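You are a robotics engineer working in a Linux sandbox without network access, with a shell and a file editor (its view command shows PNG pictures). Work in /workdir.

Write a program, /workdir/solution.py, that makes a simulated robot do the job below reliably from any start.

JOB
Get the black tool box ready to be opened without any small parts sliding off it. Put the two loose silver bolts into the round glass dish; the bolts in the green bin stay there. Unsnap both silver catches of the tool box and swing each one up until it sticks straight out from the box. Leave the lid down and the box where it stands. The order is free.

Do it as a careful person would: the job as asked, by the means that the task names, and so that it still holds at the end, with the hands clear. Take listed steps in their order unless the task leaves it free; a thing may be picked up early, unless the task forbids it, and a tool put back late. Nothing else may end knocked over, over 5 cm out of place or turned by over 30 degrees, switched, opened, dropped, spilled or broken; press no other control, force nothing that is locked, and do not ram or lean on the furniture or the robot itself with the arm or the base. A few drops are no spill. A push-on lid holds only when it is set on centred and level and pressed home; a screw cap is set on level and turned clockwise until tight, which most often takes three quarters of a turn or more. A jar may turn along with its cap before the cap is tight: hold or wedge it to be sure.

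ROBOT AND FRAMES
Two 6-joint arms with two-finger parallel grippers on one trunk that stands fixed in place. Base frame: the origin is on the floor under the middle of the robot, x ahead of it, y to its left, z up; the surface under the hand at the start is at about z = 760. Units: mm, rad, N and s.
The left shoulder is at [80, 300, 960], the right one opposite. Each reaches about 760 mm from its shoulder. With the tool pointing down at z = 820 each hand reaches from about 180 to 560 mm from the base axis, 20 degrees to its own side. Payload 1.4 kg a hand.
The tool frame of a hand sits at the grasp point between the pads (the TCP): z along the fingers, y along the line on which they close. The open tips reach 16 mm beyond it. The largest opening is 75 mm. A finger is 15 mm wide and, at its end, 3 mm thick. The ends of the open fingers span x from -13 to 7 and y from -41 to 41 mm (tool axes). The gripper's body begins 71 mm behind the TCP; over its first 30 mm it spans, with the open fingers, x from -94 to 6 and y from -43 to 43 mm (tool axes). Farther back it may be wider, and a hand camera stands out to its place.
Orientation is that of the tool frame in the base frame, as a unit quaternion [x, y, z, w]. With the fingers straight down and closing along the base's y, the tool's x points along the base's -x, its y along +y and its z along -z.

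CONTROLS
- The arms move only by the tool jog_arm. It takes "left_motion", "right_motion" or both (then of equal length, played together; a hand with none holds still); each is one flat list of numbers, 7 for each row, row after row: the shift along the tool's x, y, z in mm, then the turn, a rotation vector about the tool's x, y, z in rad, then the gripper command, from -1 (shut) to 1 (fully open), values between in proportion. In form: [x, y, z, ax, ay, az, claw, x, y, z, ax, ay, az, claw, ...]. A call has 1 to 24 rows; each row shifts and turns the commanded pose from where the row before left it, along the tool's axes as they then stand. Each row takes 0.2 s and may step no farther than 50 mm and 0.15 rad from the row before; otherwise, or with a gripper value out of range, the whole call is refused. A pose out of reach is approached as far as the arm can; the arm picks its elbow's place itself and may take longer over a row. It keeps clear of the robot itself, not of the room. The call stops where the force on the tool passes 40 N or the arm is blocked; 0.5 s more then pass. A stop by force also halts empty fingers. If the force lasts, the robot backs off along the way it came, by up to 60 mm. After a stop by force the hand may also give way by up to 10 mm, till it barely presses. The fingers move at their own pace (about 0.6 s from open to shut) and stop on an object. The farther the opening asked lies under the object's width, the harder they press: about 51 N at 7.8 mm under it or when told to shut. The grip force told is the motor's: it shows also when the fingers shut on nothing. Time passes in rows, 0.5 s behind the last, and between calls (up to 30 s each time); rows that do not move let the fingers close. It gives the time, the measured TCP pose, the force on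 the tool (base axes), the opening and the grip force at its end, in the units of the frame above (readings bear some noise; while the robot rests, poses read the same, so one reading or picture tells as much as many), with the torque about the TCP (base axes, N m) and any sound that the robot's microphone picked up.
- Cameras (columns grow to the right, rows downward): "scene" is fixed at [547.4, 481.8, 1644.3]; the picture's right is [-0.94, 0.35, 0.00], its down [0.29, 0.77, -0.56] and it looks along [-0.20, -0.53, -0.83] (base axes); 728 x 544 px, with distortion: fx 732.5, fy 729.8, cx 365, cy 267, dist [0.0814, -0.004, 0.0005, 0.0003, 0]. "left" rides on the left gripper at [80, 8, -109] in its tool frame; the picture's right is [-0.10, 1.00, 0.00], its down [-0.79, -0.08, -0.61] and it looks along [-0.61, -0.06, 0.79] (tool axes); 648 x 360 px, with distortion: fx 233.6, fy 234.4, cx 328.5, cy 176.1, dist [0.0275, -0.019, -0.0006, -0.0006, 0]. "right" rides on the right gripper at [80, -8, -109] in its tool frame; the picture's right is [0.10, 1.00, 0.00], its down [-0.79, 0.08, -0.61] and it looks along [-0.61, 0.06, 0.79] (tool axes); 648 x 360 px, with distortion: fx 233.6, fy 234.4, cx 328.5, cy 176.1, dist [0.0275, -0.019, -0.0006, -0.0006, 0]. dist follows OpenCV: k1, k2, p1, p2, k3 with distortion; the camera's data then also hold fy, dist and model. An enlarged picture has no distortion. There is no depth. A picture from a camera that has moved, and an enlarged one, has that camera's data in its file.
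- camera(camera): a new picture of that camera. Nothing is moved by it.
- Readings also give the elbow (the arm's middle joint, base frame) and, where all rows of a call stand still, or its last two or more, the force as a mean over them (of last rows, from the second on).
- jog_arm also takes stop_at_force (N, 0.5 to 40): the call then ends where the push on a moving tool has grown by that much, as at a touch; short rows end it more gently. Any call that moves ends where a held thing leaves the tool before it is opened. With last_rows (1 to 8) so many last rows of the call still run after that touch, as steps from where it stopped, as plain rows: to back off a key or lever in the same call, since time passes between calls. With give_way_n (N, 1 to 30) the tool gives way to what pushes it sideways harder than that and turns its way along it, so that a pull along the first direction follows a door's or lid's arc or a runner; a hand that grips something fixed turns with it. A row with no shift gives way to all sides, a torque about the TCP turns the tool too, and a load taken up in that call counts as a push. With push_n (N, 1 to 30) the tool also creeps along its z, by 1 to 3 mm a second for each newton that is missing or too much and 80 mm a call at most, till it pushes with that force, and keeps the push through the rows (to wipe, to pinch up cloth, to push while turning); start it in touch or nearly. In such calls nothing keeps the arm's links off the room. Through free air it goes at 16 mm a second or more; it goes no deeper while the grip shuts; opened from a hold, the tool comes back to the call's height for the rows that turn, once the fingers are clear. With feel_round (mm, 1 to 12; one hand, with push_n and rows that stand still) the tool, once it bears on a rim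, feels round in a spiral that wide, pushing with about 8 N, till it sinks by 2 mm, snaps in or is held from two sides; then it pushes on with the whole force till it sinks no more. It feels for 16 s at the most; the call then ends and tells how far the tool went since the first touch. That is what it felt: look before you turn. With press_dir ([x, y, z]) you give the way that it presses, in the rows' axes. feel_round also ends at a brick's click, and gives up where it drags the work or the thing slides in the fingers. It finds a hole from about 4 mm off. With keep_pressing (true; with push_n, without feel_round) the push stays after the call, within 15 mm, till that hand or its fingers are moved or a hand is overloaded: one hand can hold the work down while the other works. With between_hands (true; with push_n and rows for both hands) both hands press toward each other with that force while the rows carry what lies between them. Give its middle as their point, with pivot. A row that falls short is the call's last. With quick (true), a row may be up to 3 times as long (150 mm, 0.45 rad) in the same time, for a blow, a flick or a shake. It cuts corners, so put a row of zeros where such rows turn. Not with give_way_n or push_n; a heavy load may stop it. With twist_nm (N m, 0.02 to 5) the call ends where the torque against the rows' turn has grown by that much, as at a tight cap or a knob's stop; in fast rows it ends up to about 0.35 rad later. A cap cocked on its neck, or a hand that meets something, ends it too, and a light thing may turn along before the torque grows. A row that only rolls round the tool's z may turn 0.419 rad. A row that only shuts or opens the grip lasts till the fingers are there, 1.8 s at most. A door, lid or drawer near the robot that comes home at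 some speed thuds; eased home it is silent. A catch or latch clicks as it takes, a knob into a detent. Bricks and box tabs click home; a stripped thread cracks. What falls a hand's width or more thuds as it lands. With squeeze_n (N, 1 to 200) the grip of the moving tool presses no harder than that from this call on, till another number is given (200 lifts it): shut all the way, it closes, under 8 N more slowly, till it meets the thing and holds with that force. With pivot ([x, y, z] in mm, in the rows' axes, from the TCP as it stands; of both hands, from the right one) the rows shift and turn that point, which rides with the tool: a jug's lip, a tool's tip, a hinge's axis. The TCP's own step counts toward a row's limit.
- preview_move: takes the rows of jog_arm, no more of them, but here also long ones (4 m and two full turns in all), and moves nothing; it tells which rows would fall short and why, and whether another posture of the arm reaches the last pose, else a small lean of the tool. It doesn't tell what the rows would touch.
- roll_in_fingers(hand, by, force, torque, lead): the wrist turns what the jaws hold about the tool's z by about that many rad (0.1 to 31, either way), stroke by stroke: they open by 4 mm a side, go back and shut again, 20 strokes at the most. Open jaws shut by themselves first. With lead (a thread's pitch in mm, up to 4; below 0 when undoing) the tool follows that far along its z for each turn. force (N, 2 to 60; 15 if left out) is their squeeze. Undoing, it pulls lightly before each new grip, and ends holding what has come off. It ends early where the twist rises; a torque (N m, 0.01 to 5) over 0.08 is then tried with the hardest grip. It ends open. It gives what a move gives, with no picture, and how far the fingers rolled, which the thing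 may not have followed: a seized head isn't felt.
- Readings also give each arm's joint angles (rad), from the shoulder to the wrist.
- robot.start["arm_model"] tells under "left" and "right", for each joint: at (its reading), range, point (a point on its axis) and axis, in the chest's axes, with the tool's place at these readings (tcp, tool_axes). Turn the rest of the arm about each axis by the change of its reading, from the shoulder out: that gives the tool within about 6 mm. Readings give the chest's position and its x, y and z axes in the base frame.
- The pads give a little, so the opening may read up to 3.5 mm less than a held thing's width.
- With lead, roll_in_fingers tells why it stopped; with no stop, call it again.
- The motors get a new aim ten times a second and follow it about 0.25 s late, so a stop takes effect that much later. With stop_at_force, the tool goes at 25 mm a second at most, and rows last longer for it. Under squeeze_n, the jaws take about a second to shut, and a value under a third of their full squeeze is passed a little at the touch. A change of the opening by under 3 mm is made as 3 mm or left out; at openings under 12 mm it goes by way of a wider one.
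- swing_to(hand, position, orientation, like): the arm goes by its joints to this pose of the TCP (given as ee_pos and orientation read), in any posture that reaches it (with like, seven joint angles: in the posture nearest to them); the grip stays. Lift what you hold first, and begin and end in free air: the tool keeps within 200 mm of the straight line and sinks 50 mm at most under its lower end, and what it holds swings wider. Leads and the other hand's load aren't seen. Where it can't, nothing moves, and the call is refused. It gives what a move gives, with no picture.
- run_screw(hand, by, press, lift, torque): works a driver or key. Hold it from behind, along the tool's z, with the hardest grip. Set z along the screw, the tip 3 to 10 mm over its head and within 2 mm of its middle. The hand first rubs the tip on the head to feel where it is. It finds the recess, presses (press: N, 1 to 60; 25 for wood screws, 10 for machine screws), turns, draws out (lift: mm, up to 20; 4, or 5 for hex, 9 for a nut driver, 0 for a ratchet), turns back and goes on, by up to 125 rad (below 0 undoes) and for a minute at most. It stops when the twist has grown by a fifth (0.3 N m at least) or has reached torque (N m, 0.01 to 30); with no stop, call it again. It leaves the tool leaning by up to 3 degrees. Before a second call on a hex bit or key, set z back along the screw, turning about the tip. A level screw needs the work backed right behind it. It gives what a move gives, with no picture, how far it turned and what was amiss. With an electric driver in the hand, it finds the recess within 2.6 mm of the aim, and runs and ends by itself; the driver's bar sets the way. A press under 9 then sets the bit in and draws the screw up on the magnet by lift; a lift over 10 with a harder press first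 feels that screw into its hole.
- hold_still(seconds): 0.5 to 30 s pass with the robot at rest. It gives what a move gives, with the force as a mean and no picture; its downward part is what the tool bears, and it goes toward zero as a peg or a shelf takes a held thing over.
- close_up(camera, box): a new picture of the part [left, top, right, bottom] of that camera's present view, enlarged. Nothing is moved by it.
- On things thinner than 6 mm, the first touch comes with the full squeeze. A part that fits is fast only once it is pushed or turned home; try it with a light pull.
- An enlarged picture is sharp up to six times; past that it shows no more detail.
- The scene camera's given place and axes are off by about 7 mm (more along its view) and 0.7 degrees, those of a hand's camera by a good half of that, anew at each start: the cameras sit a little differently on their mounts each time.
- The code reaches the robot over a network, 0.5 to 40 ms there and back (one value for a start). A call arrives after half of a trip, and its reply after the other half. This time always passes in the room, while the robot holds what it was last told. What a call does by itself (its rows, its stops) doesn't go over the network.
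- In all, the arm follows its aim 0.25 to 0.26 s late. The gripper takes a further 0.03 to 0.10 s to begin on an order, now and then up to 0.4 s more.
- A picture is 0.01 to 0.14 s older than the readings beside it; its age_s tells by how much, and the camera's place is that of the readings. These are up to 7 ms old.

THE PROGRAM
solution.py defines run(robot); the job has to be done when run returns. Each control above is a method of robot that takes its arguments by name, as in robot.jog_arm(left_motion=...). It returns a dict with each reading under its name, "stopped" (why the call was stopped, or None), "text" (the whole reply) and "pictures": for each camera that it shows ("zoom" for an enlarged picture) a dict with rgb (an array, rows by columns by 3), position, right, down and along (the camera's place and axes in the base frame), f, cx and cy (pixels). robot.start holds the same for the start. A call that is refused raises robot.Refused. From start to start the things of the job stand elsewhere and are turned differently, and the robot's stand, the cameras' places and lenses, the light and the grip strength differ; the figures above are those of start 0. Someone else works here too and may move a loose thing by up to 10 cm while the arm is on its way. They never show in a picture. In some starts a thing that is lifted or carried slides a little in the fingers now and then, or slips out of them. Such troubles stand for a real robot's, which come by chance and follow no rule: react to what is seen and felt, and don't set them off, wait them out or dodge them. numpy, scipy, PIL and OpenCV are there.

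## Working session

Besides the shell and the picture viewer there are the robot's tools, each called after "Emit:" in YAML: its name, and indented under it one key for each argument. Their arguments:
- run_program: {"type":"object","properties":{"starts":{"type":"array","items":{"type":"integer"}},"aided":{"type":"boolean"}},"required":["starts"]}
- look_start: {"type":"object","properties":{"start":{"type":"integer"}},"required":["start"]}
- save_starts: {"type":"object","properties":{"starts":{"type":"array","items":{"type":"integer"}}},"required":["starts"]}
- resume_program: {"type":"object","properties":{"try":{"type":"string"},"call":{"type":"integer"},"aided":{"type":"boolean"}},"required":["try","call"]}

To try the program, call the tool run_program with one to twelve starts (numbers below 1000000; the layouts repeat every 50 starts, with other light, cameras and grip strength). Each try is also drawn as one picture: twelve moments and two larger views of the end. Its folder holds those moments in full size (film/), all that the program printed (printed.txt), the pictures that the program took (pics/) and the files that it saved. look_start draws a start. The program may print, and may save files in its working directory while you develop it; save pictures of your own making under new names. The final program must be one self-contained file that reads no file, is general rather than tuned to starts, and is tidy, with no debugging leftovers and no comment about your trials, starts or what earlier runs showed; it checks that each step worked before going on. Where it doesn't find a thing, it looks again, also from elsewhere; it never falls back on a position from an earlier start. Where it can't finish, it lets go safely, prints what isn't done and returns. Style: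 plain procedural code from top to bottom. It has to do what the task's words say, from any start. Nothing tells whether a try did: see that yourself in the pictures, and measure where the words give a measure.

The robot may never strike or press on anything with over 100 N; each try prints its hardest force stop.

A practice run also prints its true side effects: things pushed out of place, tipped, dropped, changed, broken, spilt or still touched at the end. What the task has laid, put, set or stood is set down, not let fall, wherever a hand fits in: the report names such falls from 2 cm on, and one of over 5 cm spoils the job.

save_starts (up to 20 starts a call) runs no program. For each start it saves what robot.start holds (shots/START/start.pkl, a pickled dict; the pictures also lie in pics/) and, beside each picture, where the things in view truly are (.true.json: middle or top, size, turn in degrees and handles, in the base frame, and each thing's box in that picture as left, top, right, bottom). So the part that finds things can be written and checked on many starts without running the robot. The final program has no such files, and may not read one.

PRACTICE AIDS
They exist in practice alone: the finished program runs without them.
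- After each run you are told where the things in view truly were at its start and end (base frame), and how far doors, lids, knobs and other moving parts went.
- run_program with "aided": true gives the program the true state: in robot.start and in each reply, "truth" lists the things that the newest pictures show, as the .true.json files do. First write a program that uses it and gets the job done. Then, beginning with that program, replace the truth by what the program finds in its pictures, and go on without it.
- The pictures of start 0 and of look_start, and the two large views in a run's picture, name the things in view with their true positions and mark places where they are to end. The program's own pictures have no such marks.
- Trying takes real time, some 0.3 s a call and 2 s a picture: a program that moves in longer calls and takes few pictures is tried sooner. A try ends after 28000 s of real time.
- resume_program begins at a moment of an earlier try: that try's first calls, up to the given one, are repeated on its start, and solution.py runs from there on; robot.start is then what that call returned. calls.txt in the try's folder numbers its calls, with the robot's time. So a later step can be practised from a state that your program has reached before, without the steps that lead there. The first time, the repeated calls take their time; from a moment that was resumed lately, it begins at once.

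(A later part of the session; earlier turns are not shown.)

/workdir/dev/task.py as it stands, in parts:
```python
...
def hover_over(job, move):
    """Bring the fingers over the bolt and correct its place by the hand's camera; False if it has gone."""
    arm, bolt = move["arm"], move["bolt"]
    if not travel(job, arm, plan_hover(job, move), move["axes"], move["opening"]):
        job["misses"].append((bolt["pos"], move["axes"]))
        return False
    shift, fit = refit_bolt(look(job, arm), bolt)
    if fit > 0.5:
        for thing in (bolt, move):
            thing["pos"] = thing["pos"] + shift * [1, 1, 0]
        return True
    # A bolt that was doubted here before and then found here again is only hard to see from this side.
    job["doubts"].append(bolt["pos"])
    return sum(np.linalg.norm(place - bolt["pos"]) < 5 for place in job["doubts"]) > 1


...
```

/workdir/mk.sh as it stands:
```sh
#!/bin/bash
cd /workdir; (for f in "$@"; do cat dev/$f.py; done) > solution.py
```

Emit:
run_program:
  starts: [172,226,284,324,369,400]
  aided: true

```text
start 172: the program ran to its end; ended at 275 s after 181 calls; force stops 0; side effects: none; picture: runs/022_start172/film.png
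truly, at the start (base frame, mm): bolt middle [757.0, 13.0, 945.0], turned 31.0 degrees; glass dish middle [592.0, -250.0, 772.0], turned 36.0 degrees; bolt middle [620.0, -71.0, 945.0], turned 62.0 degrees; right tool box catch middle [569.0, -12.0, 870.0], turned to -0.0 degrees (shut 0.0, open 100.0); left tool box catch middle [569.0, 212.0, 870.0], turned to -0.0 degrees (shut 0.0, open 100.0); tool box lid middle [679.0, 100.0, 925.0], turned to -0.0 degrees (shut 0.0, open 105.0); tool box middle [675.0, 100.0, 820.0], turned -90.0 degrees; debug probe middle [778.0, -254.0, 764.0], turned -90.0 degrees
truly, at the end (base frame, mm): bolt middle [595.0, -239.0, 773.0], turned -43.0 degrees; glass dish middle [592.0, -250.0, 772.0], turned 36.0 degrees; bolt middle [584.0, -260.0, 771.0], turned -41.0 degrees; right tool box catch middle [548.0, -13.0, 905.0], turned to 89.1 degrees (shut 0.0, open 100.0); left tool box catch middle [548.0, 211.0, 906.0], turned to 89.6 degrees (shut 0.0, open 100.0); tool box lid middle [678.0, 100.0, 925.0], turned to -0.0 degrees (shut 0.0, open 105.0)
truly, parts that move: right tool box catch turns from 0 (shut) to 100 (open) degrees: -0 at the start, -0 to 89.4 on the way, 89.1 at the end; left tool box catch turns from 0 (shut) to 100 (open) degrees: -0 at the start, -0 to 89.6 on the way, 89.6 at the end; tool box lid turns from 0 (shut) to 105 (open) degrees: -0 at the start, -0 to -0 on the way, -0 at the end; lamp shade turns from 0 (shut) to 40 (open) degrees: 0 at the start, 0 to 0 on the way, 0 at the end; tweezer leg turns from 0 (shut) to 4 (open) degrees: 0 at the start, 0 to 0 on the way, 0 at the end

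start 226: the program ran to its end; ended at 267 s after 176 calls; force stops 0; side effects: none; picture: runs/022_start226/film.png
truly, at the start (base frame, mm): bolt middle [739.0, -22.0, 945.0], turned 131.0 degrees; glass dish middle [559.0, -239.0, 772.0], turned 159.0 degrees; bolt middle [610.0, 23.0, 945.0], turned -151.0 degrees; right tool box catch middle [569.0, -12.0, 870.0], turned to -0.0 degrees (shut 0.0, open 100.0); left tool box catch middle [569.0, 212.0, 870.0], turned to -0.0 degrees (shut 0.0, open 100.0); tool box lid middle [679.0, 100.0, 925.0], turned to -0.0 degrees (shut 0.0, open 105.0); tool box middle [675.0, 100.0, 820.0], turned -90.0 degrees; debug probe middle [778.0, -254.0, 764.0], turned -90.0 degrees
truly, at the end (base frame, mm): bolt middle [549.0, -249.0, 773.0], turned 143.0 degrees; glass dish middle [559.0, -239.0, 772.0], turned 159.0 degrees; bolt middle [560.0, -228.0, 773.0], turned 150.0 degrees; right tool box catch middle [548.0, -13.0, 906.0], turned to 89.7 degrees (shut 0.0, open 100.0); left tool box catch middle [547.0, 211.0, 906.0], turned to 90.2 degrees (shut 0.0, open 100.0)
truly, parts that move: right tool box catch turns from 0 (shut) to 100 (open) degrees: -0 at the start, -0 to 90.4 on the way, 89.7 at the end; left tool box catch turns from 0 (shut) to 100 (open) degrees: -0 at the start, -0 to 90.2 on the way, 90.2 at the end; tool box lid turns from 0 (shut) to 105 (open) degrees: -0 at the start, -0 to -0 on the way, -0 at the end; lamp shade turns from 0 (shut) to 40 (open) degrees: 0 at the start, 0 to 0 on the way, 0 at the end; tweezer leg turns from 0 (shut) to 4 (open) degrees: 0 at the start, 0 to 0 on the way, 0 at the end

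start 284: the program ran to its end; ended at 245 s after 159 calls; force stops 0; side effects: none; picture: runs/022_start284/film.png
truly, at the start (base frame, mm): bolt middle [730.0, -31.0, 945.0], turned -9.0 degrees; glass dish middle [576.0, -279.0, 772.0], turned -35.0 degrees; bolt middle [660.0, -92.0, 945.0], turned -68.0 degrees; right tool box catch middle [569.0, -62.0, 870.0], turned to -0.0 degrees (shut 0.0, open 100.0); left tool box catch middle [569.0, 162.0, 870.0], turned to -0.0 degrees (shut 0.0, open 100.0); tool box lid middle [679.0, 50.0, 925.0], turned to -0.0 degrees (shut 0.0, open 105.0); tool box middle [675.0, 50.0, 820.0], turned -90.0 degrees; debug probe middle [778.0, -304.0, 764.0], turned -90.0 degrees
truly, at the end (base frame, mm): bolt middle [586.0, -288.0, 773.0], turned 47.0 degrees; glass dish middle [576.0, -279.0, 772.0], turned -35.0 degrees; bolt middle [569.0, -268.0, 772.0], turned 48.0 degrees; right tool box catch middle [549.0, -62.0, 905.0], turned to 89.4 degrees (shut 0.0, open 100.0); left tool box catch middle [549.0, 162.0, 906.0], turned to 89.8 degrees (shut 0.0, open 100.0)
truly, parts that move: right tool box catch turns from 0 (shut) to 100 (open) degrees: -0 at the start, -0 to 90 on the way, 89.4 at the end; left tool box catch turns from 0 (shut) to 100 (open) degrees: -0 at the start, -0 to 89.9 on the way, 89.8 at the end; tool box lid turns from 0 (shut) to 105 (open) degrees: -0 at the start, -0 to -0 on the way, -0 at the end; lamp shade turns from 0 (shut) to 40 (open) degrees: 0 at the start, 0 to 0 on the way, 0 at the end

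start 324: the program ran to its end; ended at 237 s after 148 calls; force stops 0; side effects: none; picture: runs/022_start324/film.png
truly, at the start (base frame, mm): bolt middle [638.0, 67.0, 945.0], turned -51.0 degrees; glass dish middle [490.0, -286.0, 772.0], turned 146.0 degrees; bolt middle [522.0, 59.0, 945.0], turned -136.0 degrees; right tool box catch middle [469.0, -12.0, 870.0], turned to -0.0 degrees (shut 0.0, open 100.0); left tool box catch middle [469.0, 212.0, 870.0], turned to -0.0 degrees (shut 0.0, open 100.0); debug probe middle [678.0, -254.0, 764.0], turned -90.0 degrees; tool box lid middle [579.0, 100.0, 925.0], turned to -0.0 degrees (shut 0.0, open 105.0); tool box middle [575.0, 100.0, 820.0], turned -90.0 degrees; cream debug wire middle [736.0, -169.0, 782.0]; green debug wire middle [740.0, -172.0, 785.0]; blue debug wire middle [739.0, -170.0, 780.0]; purple debug wire middle [742.0, -172.0, 778.0]; red power plug middle [780.0, -345.0, 764.0], turned -90.0 degrees; flux brush middle [669.0, -560.0, 766.0], turned -90.0 degrees; orange jumper wire middle [759.0, -99.0, 849.0]; pink jumper wire middle [779.0, -73.0, 859.0]
truly, at the end (base frame, mm): bolt middle [477.0, -275.0, 772.0], turned 61.0 degrees; glass dish middle [490.0, -286.0, 772.0], turned 146.0 degrees; bolt middle [496.0, -290.0, 773.0], turned -118.0 degrees; right tool box catch middle [448.0, -13.0, 906.0], turned to 89.7 degrees (shut 0.0, open 100.0); left tool box catch middle [447.0, 211.0, 906.0], turned to 90.5 degrees (shut 0.0, open 100.0); tool box lid middle [578.0, 100.0, 925.0], turned to -0.0 degrees (shut 0.0, open 105.0); tool box middle [574.0, 100.0, 820.0], turned -90.0 degrees
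truly, parts that move: right tool box catch turns from 0 (shut) to 100 (open) degrees: -0 at the start, -0 to 90 on the way, 89.7 at the end; left tool box catch turns from 0 (shut) to 100 (open) degrees: -0 at the start, -0 to 90.5 on the way, 90.5 at the end; tool box lid turns from 0 (shut) to 105 (open) degrees: -0 at the start, -0 to -0 on the way, -0 at the end; lamp shade turns from 0 (shut) to 40 (open) degrees: 0 at the start, 0 to 0 on the way, 0 at the end; tweezer leg turns from 0 (shut) to 4 (open) degrees: 0 at the start, 0 to 0 on the way, 0 at the end

start 369: the program ran to its end; ended at 241 s after 159 calls; force stops 0; side effects: none; picture: runs/022_start369/film.png
truly, at the start (base frame, mm): bolt middle [698.0, 31.0, 945.0], turned 138.0 degrees; glass dish middle [630.0, -269.0, 772.0], turned -2.0 degrees; bolt middle [581.0, -9.0, 945.0], turned -66.0 degrees; right tool box catch middle [519.0, -12.0, 870.0], turned to -0.0 degrees (shut 0.0, open 100.0); left tool box catch middle [519.0, 212.0, 870.0], turned to -0.0 degrees (shut 0.0, open 100.0); tool box lid middle [629.0, 100.0, 925.0], turned to -0.0 degrees (shut 0.0, open 105.0); tool box middle [625.0, 100.0, 820.0], turned -90.0 degrees; debug probe middle [728.0, -254.0, 764.0], turned -90.0 degrees; cream debug wire middle [786.0, -169.0, 782.0]; green debug wire middle [790.0, -172.0, 785.0]; blue debug wire middle [789.0, -170.0, 780.0]; purple debug wire middle [792.0, -172.0, 778.0]; flux brush middle [719.0, -560.0, 766.0], turned -90.0 degrees; USB dock middle [818.0, 185.0, 775.0], turned -90.0 degrees
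truly, at the end (base frame, mm): bolt middle [643.0, -279.0, 773.0], turned -124.0 degrees; glass dish middle [630.0, -269.0, 772.0], turned -2.0 degrees; bolt middle [626.0, -261.0, 772.0], turned 62.0 degrees; right tool box catch middle [499.0, -12.0, 905.0], turned to 87.9 degrees (shut 0.0, open 100.0); left tool box catch middle [499.0, 212.0, 906.0], turned to 91.4 degrees (shut 0.0, open 100.0); tool box lid middle [629.0, 100.0, 925.0], turned to -0.0 degrees (shut 0.0, open 105.0); tool box middle [625.0, 100.0, 820.0], turned -90.0 degrees
truly, parts that move: right tool box catch turns from 0 (shut) to 100 (open) degrees: -0 at the start, -0 to 88.3 on the way, 87.9 at the end; left tool box catch turns from 0 (shut) to 100 (open) degrees: -0 at the start, -0 to 91.4 on the way, 91.4 at the end; tool box lid turns from 0 (shut) to 105 (open) degrees: -0 at the start, -0 to -0 on the way, -0 at the end; lamp shade turns from 0 (shut) to 40 (open) degrees: 0 at the start, 0 to 0 on the way, 0 at the end; tweezer leg turns from 0 (shut) to 4 (open) degrees: 0 at the start, 0 to 0 on the way, 0 at the end

start 400: the program ran to its end; ended at 268 s after 173 calls; force stops 0; side effects: none; picture: runs/022_start400/film.png
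truly, at the start (base frame, mm): bolt middle [552.0, -17.0, 945.0], turned 89.0 degrees; glass dish middle [486.0, -244.0, 772.0], turned 27.0 degrees; bolt middle [620.0, 53.0, 945.0], turned -141.0 degrees; right tool box catch middle [469.0, -12.0, 870.0], turned to -0.0 degrees (shut 0.0, open 100.0); left tool box catch middle [469.0, 212.0, 870.0], turned to -0.0 degrees (shut 0.0, open 100.0); debug probe middle [678.0, -254.0, 764.0], turned -90.0 degrees; tool box lid middle [579.0, 100.0, 925.0], turned to -0.0 degrees (shut 0.0, open 105.0); tool box middle [575.0, 100.0, 820.0], turned -90.0 degrees; cream debug wire middle [736.0, -169.0, 782.0]; green debug wire middle [740.0, -172.0, 785.0]; blue debug wire middle [739.0, -170.0, 780.0]; purple debug wire middle [742.0, -172.0, 778.0]; red power plug middle [780.0, -345.0, 764.0], turned -90.0 degrees; flux brush middle [669.0, -560.0, 766.0], turned -90.0 degrees; orange jumper wire middle [759.0, -99.0, 849.0]; pink jumper wire middle [779.0, -73.0, 859.0]
truly, at the end (base frame, mm): bolt middle [490.0, -232.0, 773.0], turned -7.0 degrees; glass dish middle [486.0, -244.0, 772.0], turned 27.0 degrees; bolt middle [488.0, -254.0, 773.0], turned 177.0 degrees; right tool box catch middle [449.0, -12.0, 905.0], turned to 88.6 degrees (shut 0.0, open 100.0); left tool box catch middle [448.0, 212.0, 906.0], turned to 90.4 degrees (shut 0.0, open 100.0); tool box lid middle [579.0, 100.0, 925.0], turned to -0.0 degrees (shut 0.0, open 105.0); tool box middle [575.0, 100.0, 820.0], turned -90.0 degrees
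truly, parts that move: right tool box catch turns from 0 (shut) to 100 (open) degrees: -0 at the start, -0 to 88.9 on the way, 88.6 at the end; left tool box catch turns from 0 (shut) to 100 (open) degrees: -0 at the start, -0 to 90.4 on the way, 90.4 at the end; tool box lid turns from 0 (shut) to 105 (open) degrees: -0 at the start, -0 to -0 on the way, -0 at the end; lamp shade turns from 0 (shut) to 40 (open) degrees: 0 at the start, 0 to 0 on the way, 0 at the end; tweezer leg turns from 0 (shut) to 4 (open) degrees: 0 at the start, 0 to 0 on the way, 0 at the end
```

```bash
cd /workdir; for s in 172 226 284 324 369 400; do echo == $s; cat runs/022_start$s/printed.txt; grep -v -e '^ *[0-9.]* dish' -e ' work True' runs/022_start$s/notes.txt | cut -c1-150; done
```

```text
== 172
 18.2 bolts find_loose_bolts #4 [77 -87 y33 s1.07] [-61 -172 y62 s1.03]
 18.2 pinch r c0.6 t43 sl10 sk4 s3 a0 op32 J5 -20 J6 -37 gap44/10
 29.7 refit #5 [ 0.5 -1.1 -1. ] 0.07
 29.7 hover False
 34.4 bolts find_loose_bolts #6 [4 -119 y55 s1.17] [77 -87 y33 s1.08]
 34.4 pinch r c2.4 t59 sl28 sk8 s5 a-1 op32 J5 -3 J6 -36 gap17/8
 46.5 refit #7 [ 0.2 -0.5 -0.5] 0.51
 57.4 take True 8.1
 71.6 down [1.1 0.  1.2] tilt 53 op 8.4
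 75.3 bolts check_dish #10 [-94 -359 y323 s1.04] [-120 -326 y39 s0.29]
 80.8 bolts find_loose_bolts #11 [77 -87 y32 s1.07]
 80.8 RAKE r c5.9 t72 op19 gap12 to [ -50. -145.]
 94.2 refit #12 [0.2 0.2 0.2] 0.61
113.5 bolts find_loose_bolts #13 [-50 -144 y33 s1.24]
113.5 pinch r c0.7 t46 sl6 sk4 s6 a-0 op33 J5 -1 J6 -9 gap40/11
122.1 refit #14 [-0.2  0.7  0.3] 0.79
133.0 take True 8.4
146.6 down [-1.3 -0.3  0.3] tilt 50 op 8.4
150.3 bolts check_dish #17 [-84 -339 y318 s1.11] [-95 -359 y323 s1.01]
159.8 catch right #18 0.7 0.99
178.5 catch right #20 32.3 0.99
198.2 catch right #22 80.1 0.83
216.2 catch right #24 87.8 0.75
233.8 catch left #28 3.8 0.96
252.6 catch left #30 33.3 0.98
272.1 catch left #32 88.4 0.60
== 226
 18.3 bolts find_loose_bolts #4 [-70 -78 y210 s1.02] [59 -123 y131 s1.01] [-11 -58 y89 s0.45] [-81 152 y221 s0.24]
 18.3 pinch r c0.4 t47 sl1 sk1 s-0 a0 op34 J5 2 J6 -0 gap41/12
 31.2 refit #5 [-0.4 -0.6 -1.3] 0.75
 40.0 take True 8.2
 53.6 down [0.7 0.2 0.6] tilt 42 op 8.2
 57.1 bolts check_dish #8 [-120 -329 y151 s1.07] [-132 -301 y33 s0.28]
 62.6 bolts find_loose_bolts #9 [59 -123 y131 s1.03] [-72 179 y6 s0.47] [-12 -73 y81 s0.37] [-84 150 y297 s0.27]
 62.6 RAKE r c5.1 t62 op0 gap18 to [ -50. -145.]
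 77.1 refit #10 [0.3 0.4 0.5] 0.72
 93.2 bolts find_loose_bolts #11 [-46 -154 y132 s1.06] [-94 151 y266 s0.44] [-16 -86 y77 s0.41] [-72 186 y46 s0.31]
 93.2 pinch r c1.1 t65 sl11 sk11 s-3 a-0 op36 J5 60 J6 55 gap25/11
103.6 refit #12 [0.6 1.3 0.1] 0.61
114.8 take True 8.4
128.5 down [-0.3 -0.  -1.7] tilt 51 op 8.4
132.0 bolts check_dish #15 [-120 -329 y150 s1.11] [-131 -350 y145 s1.07]
141.4 catch right #16 0.9 0.99
160.2 catch right #18 33.5 0.99
184.6 catch right #20 79.6 0.87
204.7 catch right #22 86.7 0.69
222.6 catch left #26 1.1 0.95
240.9 catch left #28 33.6 0.98
264.2 catch left #30 91.4 0.57
== 284
 18.1 bolts find_loose_bolts #4 [-19 -144 y292 s1.20] [51 -81 y353 s1.16]
 18.1 pinch r c2.5 t52 sl31 sk15 s-1 a-0 op35 J5 37 J6 75 gap29/8
 30.3 refit #5 [1.5 1.8 0.3] 0.75
 43.6 take True 8.4
 59.2 down [ 1.9 -0.9  1.9] tilt 39 op 8.1
 62.5 bolts check_dish #8 [-110 -319 y45 s1.02] [-120 -293 y27 s0.30]
 67.9 bolts find_loose_bolts #9 [51 -81 y353 s1.16]
 67.9 RAKE r c5.0 t60 op4 gap9 to [ -17. -150.]
 81.1 refit #10 [0.6 0.5 0.5] 0.72
 96.7 bolts find_loose_bolts #11 [-13 -144 y24 s1.20]
 96.7 pinch r c1.1 t50 sl7 sk1 s8 a-0 op35 J5 2 J6 -10 gap29/12
105.2 refit #12 [-0.4  0.8 -0.1] 0.84
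115.8 take True 8.1
129.0 down [ 1.1 -0.6  0.5] tilt 53 op 8.1
132.8 bolts check_dish #15 [-94 -337 y48 s1.00] [-110 -319 y44 s0.96]
141.4 catch right #16 3.4 0.98
162.6 catch right #18 32.5 0.99
182.1 catch right #20 87.7 0.65
200.1 catch left #24 0.7 0.97
219.6 catch left #26 33.4 0.98
242.0 catch left #28 90.3 0.62
== 324
 18.3 bolts find_loose_bolts #4 [-58 -42 y225 s1.11] [59 -33 y310 s1.11] [-25 -21 y57 s0.41] [-10 -73 y267 s0.39]
 18.3 pinch r c0.3 t34 sl0 sk1 s2 a-0 op33 J5 -3 J6 -4 gap25/11
 31.1 refit #5 [ 0.2 -1.1 -1.2] 0.82
 39.7 take True 8.3
 53.5 down [ 0.2 -0.4 -0.6] tilt 30 op 8.3
 57.2 bolts check_dish #8 [-82 -390 y243 s1.09] [-92 -340 y16 s0.41]
 62.0 bolts find_loose_bolts #9 [59 -33 y310 s1.10] [-93 158 y92 s0.49] [-10 -54 y104 s0.40] [-67 177 y281 s0.23]
 62.0 RAKE r c5.0 t59 op5 gap9 to [  35. -150.]
 76.5 refit #10 [-0.1  2.7  1. ] 0.65
 92.2 bolts find_loose_bolts #11 [33 -139 y312 s1.10] [-94 159 y94 s0.50] [-12 -57 y103 s0.42] [-73 175 y47 s0.31]
 92.2 pinch r c1.2 t45 sl21 sk7 s0 a-0 op32 J5 33 J6 70 gap33/9
102.3 refit #12 [0.7 0.8 0.4] 0.86
110.8 take True 8.3
126.5 down [ 3.3 -1.   0.3] tilt 39 op 8.3
130.2 bolts check_dish #15 [-82 -390 y243 s1.11] [-100 -376 y58 s1.03] [-91 -339 y16 s0.42]
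138.7 catch right #16 0.1 0.99
156.9 catch right #18 30.1 0.99
178.6 catch right #20 88.6 0.66
196.9 catch left #24 0.0 0.97
214.6 catch left #26 33.4 0.99
234.9 catch left #28 89.1 0.61
== 369
 18.3 bolts find_loose_bolts #4 [-48 -110 y296 s1.11] [68 -70 y139 s0.95]
 18.3 pinch r c1.2 t27 sl26 sk2 s-3 a0 op36 J5 9 J6 92 gap34/9
 29.7 refit #5 [ 0.7  1.7 -0.2] 0.79
 38.5 take True 8.3
 56.2 down [3.1 1.1 0.8] tilt 17 op 8.3
 59.7 bolts check_dish #8 [-1 -361 y59 s1.10] [-19 -335 y18 s0.37]
 65.3 bolts find_loose_bolts #9 [68 -70 y139 s0.97]
 65.3 RAKE r c5.0 t56 op2 gap14 to [  -8. -150.]
 78.3 look unplaced hover_over (np.int64(13), np.int64(61), np.float64(4.057234103846678))
 78.3 refit #10 [ 0.8  3.6 -0.4] 0.72
 92.4 bolts find_loose_bolts #11 [-6 -141 y139 s1.20]
 92.4 pinch r c0.8 t61 sl6 sk8 s-1 a-0 op37 J5 52 J6 52 gap14/12
101.0 refit #12 [1.  2.1 0.4] 0.68
110.2 take True 8.4
125.7 down [ 4.6 -0.4  1.8] tilt 48 op 8.4
129.4 bolts check_dish #15 [-1 -360 y59 s1.05] [15 -379 y237 s1.03] [-12 -332 y24 s0.41]
138.8 catch right #16 0.6 0.99
158.2 catch right #18 32.4 0.99
179.4 catch right #20 87.0 0.70
197.3 catch left #24 0.0 0.99
217.8 catch left #26 32.9 0.99
238.1 catch left #28 91.7 0.63
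== 400
 18.6 bolts find_loose_bolts #4 [-29 -118 y89 s1.23] [40 -48 y220 s1.16] [14 -47 y59 s0.37]
 18.6 pinch r c0.5 t37 sl12 sk5 s-1 a0 op33 J5 -23 J6 -53 gap41/10
 31.1 refit #5 [0.9 0.1 0.4] 0.86
 42.0 take True 8.3
 56.7 down [ 0.6  1.9 -0.3] tilt 38 op 8.3
 59.4 bolts check_dish #8 [-88 -332 y354 s1.11] [-116 -312 y38 s0.30]
 64.6 bolts find_loose_bolts #9 [40 -48 y220 s1.17] [0 -60 y211 s0.37]
 64.6 RAKE r c5.1 t61 op2 gap9 to [  29. -150.]
 78.6 refit #10 [-0.  -0.5 -0.5] 0.60
 95.5 bolts find_loose_bolts #11 [40 -51 y221 s1.19] [12 -46 y56 s0.37]
 95.5 RAKE r c6.7 t70 op9 gap14 to [  15. -150.]
109.3 refit #12 [-0.1 -0.3 -0.5] 0.60
124.1 bolts find_loose_bolts #13 [18 -140 y220 s1.13] [12 -46 y57 s0.36]
124.1 pinch r c0.3 t41 sl1 sk1 s1 a0 op34 J5 -11 J6 -8 gap41/12
133.6 refit #14 [ 0.3 -1.  -0.8] 0.75
143.5 take True 8.3
157.0 down [ 1.4  0.8 -0.9] tilt 37 op 8.3
159.7 bolts check_dish #17 [-88 -331 y355 s1.07] [-91 -354 y178 s1.04] [-116 -313 y37 s0.29]
168.3 catch right #18 4.0 0.97
188.1 catch right #20 34.2 0.98
207.1 catch right #22 87.3 0.69
225.3 catch left #26 0.4 0.97
243.6 catch left #28 34.0 0.98
265.8 catch left #30 89.4 0.60
```

```bash
cd /workdir; sed -i 's/    if fit > 0.5:/    if fit > 0.4:/' dev/task.py; ./mk.sh kin geo reg mot see find plan task dbg spy
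cat > nt.sh <<'E'
#!/bin/bash
# brief notes of a run: only the unusual lines
for d in runs/$1_start*; do echo "== $d $(cat $d/printed.txt | tr '\n' ' ' | cut -c1-300)"; python3 - $d <<'P'
import sys,re
L=open(sys.argv[1]+'/notes.txt').read().split('\n'); out=[]
for l in L:
    w=l.split()
    if len(w)<2: continue
    k=w[1]
    if k=='pinch': out.append('P%s%s'%(w[2],w[3]))
    elif k=='RAKE': out.append('RAKE%s%s'%(w[2],w[3]))
    elif k=='refit': out.append('f'+w[-1])
    elif k=='take': out.append('T' if w[2]=='True' else 'MISS')
    elif k=='down': out.append('D'+re.sub(r'\s+',' ',l[l.index('['):l.index(']')+1]))
    elif k=='bolts': out.append({'find_loose_bolts':'L','check_dish':'C','search_bolt':'S'}[w[2]]+'('+','.join(re.findall(r's(\S+)\]',l)[:3])+')')
    elif k=='catch': out.append('%s%.0f/%s'%(w[2][0],float(w[4]),w[5]))
    elif k=='dish':
        if float(w[-1])<.8: out.append('dish'+w[-1])
    elif k=='work':
        if w[2]!='True': out.append('<'+l+'>')
    elif k=='look': out.append('unpl:'+w[3][:5])
    else: out.append('<'+l[:170]+'>')
print('  ',' '.join(out))
P
done
E
chmod +x nt.sh; ./nt.sh 022 | head -4
```

```text
== runs/022_start172 
   L(1.07,1.03) Prc0.6 f0.07 < 29.7 hover False> L(1.17,1.08) Prc2.4 f0.51 T D[1.1 0. 1.2] C(1.04,0.29) L(1.07) RAKErc5.9 f0.61 L(1.24) Prc0.7 f0.79 T dish0.65 D[-1.3 -0.3 0.3] C(1.11,1.01) r1/0.99 r32/0.99 r80/0.83 r88/0.75 l4/0.96 l33/0.98 l88/0.60
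== runs/022_start226 
   L(1.02,1.01,0.45) Prc0.4 f0.75 T D[0.7 0.2 0.6] C(1.07,0.28) L(1.03,0.47,0.37) RAKErc5.1 f0.72 L(1.06,0.44,0.41) Prc1.1 f0.61 T D[-0.3 -0. -1.7] C(1.11,1.07) r1/0.99 r34/0.99 r80/0.87 r87/0.69 l1/0.95 l34/0.98 l91/0.57
```

Emit:
run_program:
  starts: [1101,2206,3357,4408,5559,6610,7761,8812,9963,10014,11165,12216]
  aided: true

```text
start 1101: the program ran to its end; ended at 267 s after 192 calls; force stops 0; side effects: none; picture: runs/023_start1101/film.png
truly, at the start (base frame, mm): bolt middle [577.0, 68.0, 945.0], turned -124.0 degrees; glass dish middle [536.0, -321.0, 772.0], turned -96.0 degrees; bolt middle [673.0, -85.0, 945.0], turned 164.0 degrees; right tool box catch middle [519.0, -12.0, 870.0], turned to -0.0 degrees (shut 0.0, open 100.0); left tool box catch middle [519.0, 212.0, 870.0], turned to -0.0 degrees (shut 0.0, open 100.0); tool box lid middle [629.0, 100.0, 925.0], turned to -0.0 degrees (shut 0.0, open 105.0); tool box middle [625.0, 100.0, 820.0], turned -90.0 degrees; debug probe middle [728.0, -254.0, 764.0], turned -90.0 degrees; cream debug wire middle [786.0, -169.0, 782.0]; green debug wire middle [790.0, -172.0, 785.0]; blue debug wire middle [789.0, -170.0, 780.0]; purple debug wire middle [792.0, -172.0, 778.0]; flux brush middle [719.0, -560.0, 766.0], turned -90.0 degrees; USB dock middle [818.0, 185.0, 775.0], turned -90.0 degrees
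truly, at the end (base frame, mm): bolt middle [544.0, -333.0, 773.0], turned -150.0 degrees; glass dish middle [536.0, -321.0, 772.0], turned -96.0 degrees; bolt middle [521.0, -312.0, 770.0], turned -141.0 degrees; right tool box catch middle [498.0, -13.0, 906.0], turned to 90.2 degrees (shut 0.0, open 100.0); left tool box catch middle [496.0, 211.0, 906.0], turned to 90.3 degrees (shut 0.0, open 100.0); tool box lid middle [627.0, 100.0, 925.0], turned to -0.0 degrees (shut 0.0, open 105.0); tool box middle [624.0, 100.0, 820.0], turned -90.0 degrees
truly, parts that move: right tool box catch turns from 0 (shut) to 100 (open) degrees: -0 at the start, -0 to 90.6 on the way, 90.2 at the end; left tool box catch turns from 0 (shut) to 100 (open) degrees: -0 at the start, -0 to 90.6 on the way, 90.3 at the end; tool box lid turns from 0 (shut) to 105 (open) degrees: -0 at the start, -0 to -0 on the way, -0 at the end; lamp shade turns from 0 (shut) to 40 (open) degrees: 0 at the start, 0 to 0 on the way, 0 at the end; tweezer leg turns from 0 (shut) to 4 (open) degrees: 0 at the start, 0 to 0 on the way, 0 at the end

start 2206: the program ran to its end; ended at 224 s after 152 calls; force stops 0; side effects: none; picture: runs/023_start2206/film.png
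truly, at the start (base frame, mm): bolt middle [583.0, -105.0, 945.0], turned 157.0 degrees; glass dish middle [543.0, -337.0, 772.0], turned 29.0 degrees; bolt middle [513.0, -6.0, 945.0], turned 130.0 degrees; right tool box catch middle [469.0, -112.0, 870.0], turned to -0.0 degrees (shut 0.0, open 100.0); left tool box catch middle [469.0, 112.0, 870.0], turned to -0.0 degrees (shut 0.0, open 100.0); debug probe middle [678.0, -354.0, 764.0], turned -90.0 degrees; tool box lid middle [579.0, 0.0, 925.0], turned to -0.0 degrees (shut 0.0, open 105.0); cream debug wire middle [736.0, -269.0, 782.0]; green debug wire middle [740.0, -272.0, 785.0]; blue debug wire middle [739.0, -270.0, 780.0]; purple debug wire middle [742.0, -272.0, 778.0]; tool box middle [575.0, 0.0, 820.0], turned -90.0 degrees; orange jumper wire middle [759.0, -199.0, 849.0]; long white jumper wire middle [777.0, -168.0, 864.0]; pink jumper wire middle [779.0, -173.0, 859.0]; small logic chip middle [804.0, -208.0, 886.0], turned -90.0 degrees
truly, at the end (base frame, mm): bolt middle [543.0, -346.0, 773.0], turned -131.0 degrees; glass dish middle [543.0, -337.0, 772.0], turned 29.0 degrees; bolt middle [530.0, -324.0, 773.0], turned 52.0 degrees; right tool box catch middle [449.0, -113.0, 906.0], turned to 90.9 degrees (shut 0.0, open 100.0); left tool box catch middle [448.0, 111.0, 906.0], turned to 91.1 degrees (shut 0.0, open 100.0); tool box lid middle [578.0, 0.0, 925.0], turned to -0.0 degrees (shut 0.0, open 105.0)
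truly, parts that move: right tool box catch turns from 0 (shut) to 100 (open) degrees: -0 at the start, -0 to 91.2 on the way, 90.9 at the end; left tool box catch turns from 0 (shut) to 100 (open) degrees: -0 at the start, -0 to 91.1 on the way, 91.1 at the end; tool box lid turns from 0 (shut) to 105 (open) degrees: -0 at the start, -0 to -0 on the way, -0 at the end; lamp shade turns from 0 (shut) to 40 (open) degrees: 0 at the start, 0 to 0 on the way, 0 at the end; tweezer leg turns from 0 (shut) to 4 (open) degrees: 0 at the start, 0 to 0 on the way, 0 at the end

start 3357: the program ran to its end; ended at 205 s after 144 calls; force stops 0; side effects: none; picture: runs/023_start3357/film.png
truly, at the start (base frame, mm): bolt middle [673.0, -107.0, 945.0], turned -11.0 degrees; glass dish middle [599.0, -345.0, 772.0], turned -68.0 degrees; bolt middle [551.0, -172.0, 943.0], turned 3.0 degrees; right tool box catch middle [519.0, -112.0, 870.0], turned to -0.0 degrees (shut 0.0, open 100.0); left tool box catch middle [519.0, 112.0, 870.0], turned to -0.0 degrees (shut 0.0, open 100.0); debug probe middle [728.0, -354.0, 764.0], turned -90.0 degrees; tool box lid middle [629.0, 0.0, 925.0], turned to -0.0 degrees (shut 0.0, open 105.0); tool box middle [625.0, 0.0, 820.0], turned -90.0 degrees; orange jumper wire middle [809.0, -199.0, 849.0]
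truly, at the end (base frame, mm): bolt middle [602.0, -362.0, 773.0], turned 14.0 degrees; glass dish middle [599.0, -345.0, 772.0], turned -68.0 degrees; bolt middle [605.0, -337.0, 773.0], turned 5.0 degrees; right tool box catch middle [498.0, -111.0, 906.0], turned to 90.5 degrees (shut 0.0, open 100.0); left tool box catch middle [498.0, 113.0, 907.0], turned to 91.5 degrees (shut 0.0, open 100.0)
truly, parts that move: right tool box catch turns from 0 (shut) to 100 (open) degrees: -0 at the start, -0 to 90.8 on the way, 90.5 at the end; left tool box catch turns from 0 (shut) to 100 (open) degrees: -0 at the start, -0 to 91.5 on the way, 91.5 at the end; tool box lid turns from 0 (shut) to 105 (open) degrees: -0 at the start, -0 to -0 on the way, -0 at the end; lamp shade turns from 0 (shut) to 40 (open) degrees: 0 at the start, 0 to 0 on the way, 0 at the end; tweezer leg turns from 0 (shut) to 4 (open) degrees: 0 at the start, 0 to 0 on the way, 0 at the end

start 4408: the program ran to its end; ended at 224 s after 152 calls; force stops 0; side effects: none; picture: runs/023_start4408/film.png
truly, at the start (base frame, mm): bolt middle [680.0, -39.0, 945.0], turned -7.0 degrees; glass dish middle [667.0, -260.0, 772.0], turned 87.0 degrees; bolt middle [574.0, -115.0, 945.0], turned -145.0 degrees; right tool box catch middle [519.0, -62.0, 870.0], turned to -0.0 degrees (shut 0.0, open 100.0); left tool box catch middle [519.0, 162.0, 870.0], turned to -0.0 degrees (shut 0.0, open 100.0); tool box lid middle [629.0, 50.0, 925.0], turned to -0.0 degrees (shut 0.0, open 105.0); debug probe middle [728.0, -304.0, 764.0], turned -90.0 degrees; tool box middle [625.0, 50.0, 820.0], turned -90.0 degrees; cream debug wire middle [786.0, -219.0, 782.0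]; green debug wire middle [790.0, -222.0, 785.0]; blue debug wire middle [789.0, -220.0, 780.0]; purple debug wire middle [792.0, -222.0, 778.0]; orange jumper wire middle [809.0, -149.0, 849.0]
truly, at the end (base frame, mm): bolt middle [655.0, -256.0, 773.0], turned 56.0 degrees; glass dish middle [667.0, -260.0, 772.0], turned 87.0 degrees; bolt middle [670.0, -268.0, 773.0], turned -133.0 degrees; right tool box catch middle [499.0, -62.0, 905.0], turned to 89.1 degrees (shut 0.0, open 100.0); left tool box catch middle [499.0, 162.0, 906.0], turned to 89.8 degrees (shut 0.0, open 100.0); tool box lid middle [629.0, 50.0, 925.0], turned to -0.0 degrees (shut 0.0, open 105.0)
truly, parts that move: right tool box catch turns from 0 (shut) to 100 (open) degrees: -0 at the start, -0 to 89.4 on the way, 89.1 at the end; left tool box catch turns from 0 (shut) to 100 (open) degrees: -0 at the start, -0 to 89.8 on the way, 89.8 at the end; tool box lid turns from 0 (shut) to 105 (open) degrees: -0 at the start, -0 to -0 on the way, -0 at the end; lamp shade turns from 0 (shut) to 40 (open) degrees: 0 at the start, 0 to 0 on the way, 0 at the end; tweezer leg turns from 0 (shut) to 4 (open) degrees: 0 at the start, 0 to 0 on the way, 0 at the end

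start 5559: the program ran to its end; ended at 215 s after 146 calls; force stops 0; side effects: none; picture: runs/023_start5559/film.png
truly, at the start (base frame, mm): bolt middle [611.0, -168.0, 945.0], turned -59.0 degrees; glass dish middle [533.0, -423.0, 772.0], turned -128.0 degrees; bolt middle [632.0, -69.0, 945.0], turned 173.0 degrees; right tool box catch middle [469.0, -112.0, 870.0], turned to -0.0 degrees (shut 0.0, open 100.0); left tool box catch middle [469.0, 112.0, 870.0], turned to -0.0 degrees (shut 0.0, open 100.0); tool box lid middle [579.0, 0.0, 925.0], turned to -0.0 degrees (shut 0.0, open 105.0); cream debug wire middle [736.0, -269.0, 782.0]; green debug wire middle [740.0, -272.0, 785.0]; blue debug wire middle [739.0, -270.0, 780.0]; tool box middle [575.0, 0.0, 820.0], turned -90.0 degrees; purple debug wire middle [742.0, -272.0, 778.0]; orange jumper wire middle [759.0, -199.0, 849.0]; long white jumper wire middle [777.0, -168.0, 864.0]; pink jumper wire middle [779.0, -173.0, 859.0]; purple wire middle [782.0, -167.0, 802.0]; small logic chip middle [804.0, -208.0, 886.0], turned -90.0 degrees
truly, at the end (base frame, mm): bolt middle [535.0, -435.0, 773.0], turned -16.0 degrees; glass dish middle [533.0, -423.0, 772.0], turned -129.0 degrees; bolt middle [540.0, -411.0, 773.0], turned 157.0 degrees; right tool box catch middle [449.0, -112.0, 906.0], turned to 90.1 degrees (shut 0.0, open 100.0); left tool box catch middle [449.0, 112.0, 906.0], turned to 90.8 degrees (shut 0.0, open 100.0); tool box lid middle [579.0, 0.0, 925.0], turned to -0.0 degrees (shut 0.0, open 105.0)
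truly, parts that move: right tool box catch turns from 0 (shut) to 100 (open) degrees: -0 at the start, -0 to 90.4 on the way, 90.1 at the end; left tool box catch turns from 0 (shut) to 100 (open) degrees: -0 at the start, -0 to 90.8 on the way, 90.8 at the end; tool box lid turns from 0 (shut) to 105 (open) degrees: -0 at the start, -0 to -0 on the way, -0 at the end; lamp shade turns from 0 (shut) to 40 (open) degrees: 0 at the start, 0 to 0 on the way, 0 at the end

start 6610: the program ran to its end; ended at 212 s after 151 calls; force stops 0; side effects: none; picture: runs/023_start6610/film.png
truly, at the start (base frame, mm): bolt middle [581.0, 18.0, 945.0], turned -7.0 degrees; glass dish middle [666.0, -315.0, 772.0], turned -88.0 degrees; bolt middle [598.0, -92.0, 945.0], turned -105.0 degrees; right tool box catch middle [519.0, -62.0, 870.0], turned to -0.0 degrees (shut 0.0, open 100.0); left tool box catch middle [519.0, 162.0, 870.0], turned to -0.0 degrees (shut 0.0, open 100.0); tool box lid middle [629.0, 50.0, 925.0], turned to -0.0 degrees (shut 0.0, open 105.0); tool box middle [625.0, 50.0, 820.0], turned -90.0 degrees; debug probe middle [728.0, -304.0, 764.0], turned -90.0 degrees; cream debug wire middle [786.0, -219.0, 782.0]; green debug wire middle [790.0, -222.0, 785.0]; blue debug wire middle [789.0, -220.0, 780.0]; purple debug wire middle [792.0, -222.0, 778.0]; orange jumper wire middle [809.0, -149.0, 849.0]
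truly, at the end (base frame, mm): bolt middle [673.0, -312.0, 773.0], turned -35.0 degrees; glass dish middle [666.0, -315.0, 772.0], turned -88.0 degrees; bolt middle [658.0, -326.0, 773.0], turned 144.0 degrees; right tool box catch middle [498.0, -63.0, 905.0], turned to 87.8 degrees (shut 0.0, open 100.0); left tool box catch middle [498.0, 161.0, 906.0], turned to 90.1 degrees (shut 0.0, open 100.0); tool box lid middle [628.0, 50.0, 925.0], turned to -0.0 degrees (shut 0.0, open 105.0)
truly, parts that move: right tool box catch turns from 0 (shut) to 100 (open) degrees: -0 at the start, -0 to 88.1 on the way, 87.8 at the end; left tool box catch turns from 0 (shut) to 100 (open) degrees: -0 at the start, -0 to 90.2 on the way, 90.1 at the end; tool box lid turns from 0 (shut) to 105 (open) degrees: -0 at the start, -0 to -0 on the way, -0 at the end; lamp shade turns from 0 (shut) to 40 (open) degrees: 0 at the start, 0 to 0 on the way, 0 at the end; tweezer leg turns from 0 (shut) to 4 (open) degrees: 0 at the start, 0 to 0 on the way, 0 at the end

start 7761: the program ran to its end; ended at 243 s after 154 calls; force stops 0; side effects: none; picture: runs/023_start7761/film.png
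truly, at the start (base frame, mm): bolt middle [604.0, 20.0, 945.0], turned -98.0 degrees; glass dish middle [651.0, -253.0, 772.0], turned 131.0 degrees; bolt middle [616.0, -53.0, 945.0], turned 136.0 degrees; right tool box catch middle [519.0, -62.0, 870.0], turned to -0.0 degrees (shut 0.0, open 100.0); left tool box catch middle [519.0, 162.0, 870.0], turned to -0.0 degrees (shut 0.0, open 100.0); tool box lid middle [629.0, 50.0, 925.0], turned to -0.0 degrees (shut 0.0, open 105.0); debug probe middle [728.0, -304.0, 764.0], turned -90.0 degrees; tool box middle [625.0, 50.0, 820.0], turned -90.0 degrees; cream debug wire middle [786.0, -219.0, 782.0]; green debug wire middle [790.0, -222.0, 785.0]; blue debug wire middle [789.0, -220.0, 780.0]; purple debug wire middle [792.0, -222.0, 778.0]; orange jumper wire middle [809.0, -149.0, 849.0]
truly, at the end (base frame, mm): bolt middle [663.0, -263.0, 773.0], turned -130.0 degrees; glass dish middle [651.0, -253.0, 772.0], turned 131.0 degrees; bolt middle [642.0, -248.0, 773.0], turned -130.0 degrees; right tool box catch middle [499.0, -63.0, 906.0], turned to 89.7 degrees (shut 0.0, open 100.0); left tool box catch middle [498.0, 161.0, 906.0], turned to 90.6 degrees (shut 0.0, open 100.0); tool box lid middle [628.0, 50.0, 925.0], turned to -0.0 degrees (shut 0.0, open 105.0)
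truly, parts that move: right tool box catch turns from 0 (shut) to 100 (open) degrees: -0 at the start, -0 to 90 on the way, 89.7 at the end; left tool box catch turns from 0 (shut) to 100 (open) degrees: -0 at the start, -0 to 90.6 on the way, 90.6 at the end; tool box lid turns from 0 (shut) to 105 (open) degrees: -0 at the start, -0 to -0 on the way, -0 at the end; lamp shade turns from 0 (shut) to 40 (open) degrees: 0 at the start, 0 to 0 on the way, 0 at the end; tweezer leg turns from 0 (shut) to 4 (open) degrees: 0 at the start, 0 to 0 on the way, 0 at the end

start 8812: the program ran to its end; ended at 215 s after 151 calls; force stops 0; side effects: none; picture: runs/023_start8812/film.png
truly, at the start (base frame, mm): bolt middle [667.0, -63.0, 945.0], turned 135.0 degrees; glass dish middle [575.0, -247.0, 772.0], turned -165.0 degrees; bolt middle [546.0, -48.0, 945.0], turned 105.0 degrees; right tool box catch middle [519.0, -12.0, 870.0], turned to -0.0 degrees (shut 0.0, open 100.0); left tool box catch middle [519.0, 212.0, 870.0], turned to -0.0 degrees (shut 0.0, open 100.0); tool box lid middle [629.0, 100.0, 925.0], turned to -0.0 degrees (shut 0.0, open 105.0); tool box middle [625.0, 100.0, 820.0], turned -90.0 degrees; debug probe middle [728.0, -254.0, 764.0], turned -90.0 degrees; cream debug wire middle [786.0, -169.0, 782.0]; green debug wire middle [790.0, -172.0, 785.0]; blue debug wire middle [789.0, -170.0, 780.0]; purple debug wire middle [792.0, -172.0, 778.0]; flux brush middle [719.0, -560.0, 766.0], turned -90.0 degrees; USB dock middle [818.0, 185.0, 775.0], turned -90.0 degrees
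truly, at the end (base frame, mm): bolt middle [586.0, -236.0, 773.0], turned 115.0 degrees; glass dish middle [575.0, -247.0, 772.0], turned -165.0 degrees; bolt middle [569.0, -256.0, 773.0], turned -63.0 degrees; right tool box catch middle [499.0, -13.0, 905.0], turned to 88.5 degrees (shut 0.0, open 100.0); left tool box catch middle [498.0, 211.0, 906.0], turned to 90.9 degrees (shut 0.0, open 100.0); tool box lid middle [628.0, 100.0, 925.0], turned to -0.0 degrees (shut 0.0, open 105.0)
truly, parts that move: right tool box catch turns from 0 (shut) to 100 (open) degrees: -0 at the start, -0 to 88.8 on the way, 88.5 at the end; left tool box catch turns from 0 (shut) to 100 (open) degrees: -0 at the start, -0 to 90.9 on the way, 90.9 at the end; tool box lid turns from 0 (shut) to 105 (open) degrees: -0 at the start, -0 to -0 on the way, -0 at the end; lamp shade turns from 0 (shut) to 40 (open) degrees: 0 at the start, 0 to 0 on the way, 0 at the end; tweezer leg turns from 0 (shut) to 4 (open) degrees: 0 at the start, 0 to 0 on the way, 0 at the end

start 9963: the program ran to its end; ended at 237 s after 157 calls; force stops 0; side effects: none; picture: runs/023_start9963/film.png
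truly, at the start (base frame, mm): bolt middle [618.0, -74.0, 945.0], turned -77.0 degrees; glass dish middle [603.0, -246.0, 772.0], turned -129.0 degrees; bolt middle [575.0, 29.0, 945.0], turned 73.0 degrees; right tool box catch middle [519.0, -12.0, 870.0], turned to -0.0 degrees (shut 0.0, open 100.0); left tool box catch middle [519.0, 212.0, 870.0], turned to -0.0 degrees (shut 0.0, open 100.0); tool box lid middle [629.0, 100.0, 925.0], turned to -0.0 degrees (shut 0.0, open 105.0); tool box middle [625.0, 100.0, 820.0], turned -90.0 degrees; debug probe middle [728.0, -254.0, 764.0], turned -90.0 degrees; cream debug wire middle [786.0, -169.0, 782.0]; green debug wire middle [790.0, -172.0, 785.0]; blue debug wire middle [789.0, -170.0, 780.0]; purple debug wire middle [792.0, -172.0, 778.0]; flux brush middle [719.0, -560.0, 766.0], turned -90.0 degrees; USB dock middle [818.0, 185.0, 775.0], turned -90.0 degrees
truly, at the end (base frame, mm): bolt middle [601.0, -232.0, 773.0], turned -168.0 degrees; glass dish middle [603.0, -246.0, 772.0], turned -129.0 degrees; bolt middle [612.0, -254.0, 773.0], turned 14.0 degrees; right tool box catch middle [498.0, -12.0, 905.0], turned to 89.2 degrees (shut 0.0, open 100.0); left tool box catch middle [498.0, 212.0, 906.0], turned to 90.6 degrees (shut 0.0, open 100.0); tool box lid middle [628.0, 100.0, 925.0], turned to -0.0 degrees (shut 0.0, open 105.0)
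truly, parts that move: right tool box catch turns from 0 (shut) to 100 (open) degrees: -0 at the start, -0 to 89.8 on the way, 89.2 at the end; left tool box catch turns from 0 (shut) to 100 (open) degrees: -0 at the start, -0 to 90.6 on the way, 90.6 at the end; tool box lid turns from 0 (shut) to 105 (open) degrees: -0 at the start, -0 to -0 on the way, -0 at the end; lamp shade turns from 0 (shut) to 40 (open) degrees: 0 at the start, 0 to 0 on the way, 0 at the end; tweezer leg turns from 0 (shut) to 4 (open) degrees: 0 at the start, 0 to 0 on the way, 0 at the end

start 10014: the program ran to its end; ended at 203 s after 140 calls; force stops 0; side effects: none; picture: runs/023_start10014/film.png
truly, at the start (base frame, mm): bolt middle [691.0, -126.0, 945.0], turned -129.0 degrees; glass dish middle [556.0, -246.0, 772.0], turned -131.0 degrees; bolt middle [636.0, -43.0, 945.0], turned 59.0 degrees; right tool box catch middle [569.0, -62.0, 870.0], turned to -0.0 degrees (shut 0.0, open 100.0); left tool box catch middle [569.0, 162.0, 870.0], turned to -0.0 degrees (shut 0.0, open 100.0); tool box lid middle [679.0, 50.0, 925.0], turned to -0.0 degrees (shut 0.0, open 105.0); tool box middle [675.0, 50.0, 820.0], turned -90.0 degrees; debug probe middle [778.0, -304.0, 764.0], turned -90.0 degrees
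truly, at the end (base frame, mm): bolt middle [557.0, -257.0, 773.0], turned -169.0 degrees; glass dish middle [556.0, -246.0, 772.0], turned -131.0 degrees; bolt middle [553.0, -233.0, 773.0], turned 17.0 degrees; right tool box catch middle [549.0, -62.0, 905.0], turned to 89.0 degrees (shut 0.0, open 100.0); left tool box catch middle [549.0, 162.0, 906.0], turned to 90.0 degrees (shut 0.0, open 100.0)
truly, parts that move: right tool box catch turns from 0 (shut) to 100 (open) degrees: -0 at the start, -0 to 89.4 on the way, 89 at the end; left tool box catch turns from 0 (shut) to 100 (open) degrees: -0 at the start, -0 to 90 on the way, 90 at the end; tool box lid turns from 0 (shut) to 105 (open) degrees: -0 at the start, -0 to -0 on the way, -0 at the end; lamp shade turns from 0 (shut) to 40 (open) degrees: 0 at the start, 0 to 0 on the way, 0 at the end; tweezer leg turns from 0 (shut) to 4 (open) degrees: 0 at the start, 0 to 0 on the way, 0 at the end

start 11165: the program ran to its end; ended at 197 s after 138 calls; force stops 0; side effects: none; picture: runs/023_start11165/film.png
truly, at the start (base frame, mm): bolt middle [581.0, -110.0, 945.0], turned 24.0 degrees; glass dish middle [579.0, -285.0, 772.0], turned -78.0 degrees; bolt middle [509.0, -115.0, 945.0], turned 81.0 degrees; right tool box catch middle [469.0, -62.0, 870.0], turned to -0.0 degrees (shut 0.0, open 100.0); left tool box catch middle [469.0, 162.0, 870.0], turned to -0.0 degrees (shut 0.0, open 100.0); debug probe middle [678.0, -304.0, 764.0], turned -90.0 degrees; cream debug wire middle [736.0, -219.0, 782.0]; green debug wire middle [740.0, -222.0, 785.0]; blue debug wire middle [739.0, -220.0, 780.0]; purple debug wire middle [742.0, -222.0, 778.0]; tool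 box lid middle [579.0, 50.0, 925.0], turned to -0.0 degrees (shut 0.0, open 105.0); tool box middle [575.0, 50.0, 820.0], turned -90.0 degrees; orange jumper wire middle [759.0, -149.0, 849.0]; red power plug middle [780.0, -395.0, 764.0], turned -90.0 degrees; pink jumper wire middle [779.0, -123.0, 859.0]; long white jumper wire middle [777.0, -118.0, 864.0]
truly, at the end (base frame, mm): bolt middle [587.0, -294.0, 773.0], turned 15.0 degrees; glass dish middle [579.0, -285.0, 772.0], turned -78.0 degrees; bolt middle [581.0, -271.0, 773.0], turned 8.0 degrees; right tool box catch middle [449.0, -62.0, 906.0], turned to 90.0 degrees (shut 0.0, open 100.0); left tool box catch middle [449.0, 162.0, 906.0], turned to 90.9 degrees (shut 0.0, open 100.0); tool box lid middle [579.0, 50.0, 925.0], turned to -0.0 degrees (shut 0.0, open 105.0); lamp shade middle [714.0, 332.0, 1209.0], turned to 0.0 degrees (shut 0.0, open 40.0); tool box middle [575.0, 50.0, 820.0], turned -90.0 degrees
truly, parts that move: right tool box catch turns from 0 (shut) to 100 (open) degrees: -0 at the start, -0 to 90.3 on the way, 90 at the end; left tool box catch turns from 0 (shut) to 100 (open) degrees: -0 at the start, -0 to 90.9 on the way, 90.9 at the end; tool box lid turns from 0 (shut) to 105 (open) degrees: -0 at the start, -0 to -0 on the way, -0 at the end; lamp shade turns from 0 (shut) to 40 (open) degrees: 0 at the start, 0 to 0 on the way, 0 at the end; tweezer leg turns from 0 (shut) to 4 (open) degrees: 0 at the start, 0 to 0 on the way, 0 at the end

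start 12216: the program ran to its end; ended at 650 s after 394 calls; force stops 2, the hardest at 40 N; side effects: none; picture: runs/023_start12216/film.png
truly, at the start (base frame, mm): bolt middle [702.0, -54.0, 945.0], turned 61.0 degrees; glass dish middle [592.0, -381.0, 772.0], turned -65.0 degrees; bolt middle [596.0, -126.0, 945.0], turned -96.0 degrees; right tool box catch middle [569.0, -62.0, 870.0], turned to -0.0 degrees (shut 0.0, open 100.0); left tool box catch middle [569.0, 162.0, 870.0], turned to -0.0 degrees (shut 0.0, open 100.0); tool box lid middle [679.0, 50.0, 925.0], turned to -0.0 degrees (shut 0.0, open 105.0); tool box middle [675.0, 50.0, 820.0], turned -90.0 degrees
truly, at the end (base frame, mm): bolt middle [597.0, -389.0, 770.0], turned -5.0 degrees; glass dish middle [592.0, -381.0, 772.0], turned -65.0 degrees; bolt middle [120.0, -144.0, 52.0], turned -177.0 degrees; right tool box catch middle [549.0, -62.0, 905.0], turned to 87.9 degrees (shut 0.0, open 100.0); left tool box catch middle [549.0, 162.0, 906.0], turned to 90.7 degrees (shut 0.0, open 100.0)
truly, parts that move: right tool box catch turns from 0 (shut) to 100 (open) degrees: -0 at the start, -0 to 88.3 on the way, 87.9 at the end; left tool box catch turns from 0 (shut) to 100 (open) degrees: -0 at the start, -0 to 90.7 on the way, 90.7 at the end; tool box lid turns from 0 (shut) to 105 (open) degrees: -0 at the start, -0 to -0 on the way, -0 at the end; lamp shade turns from 0 (shut) to 40 (open) degrees: 0 at the start, 0 to 0 on the way, 0 at the end
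Not done: only 1 of the two bolts got into the dish
```

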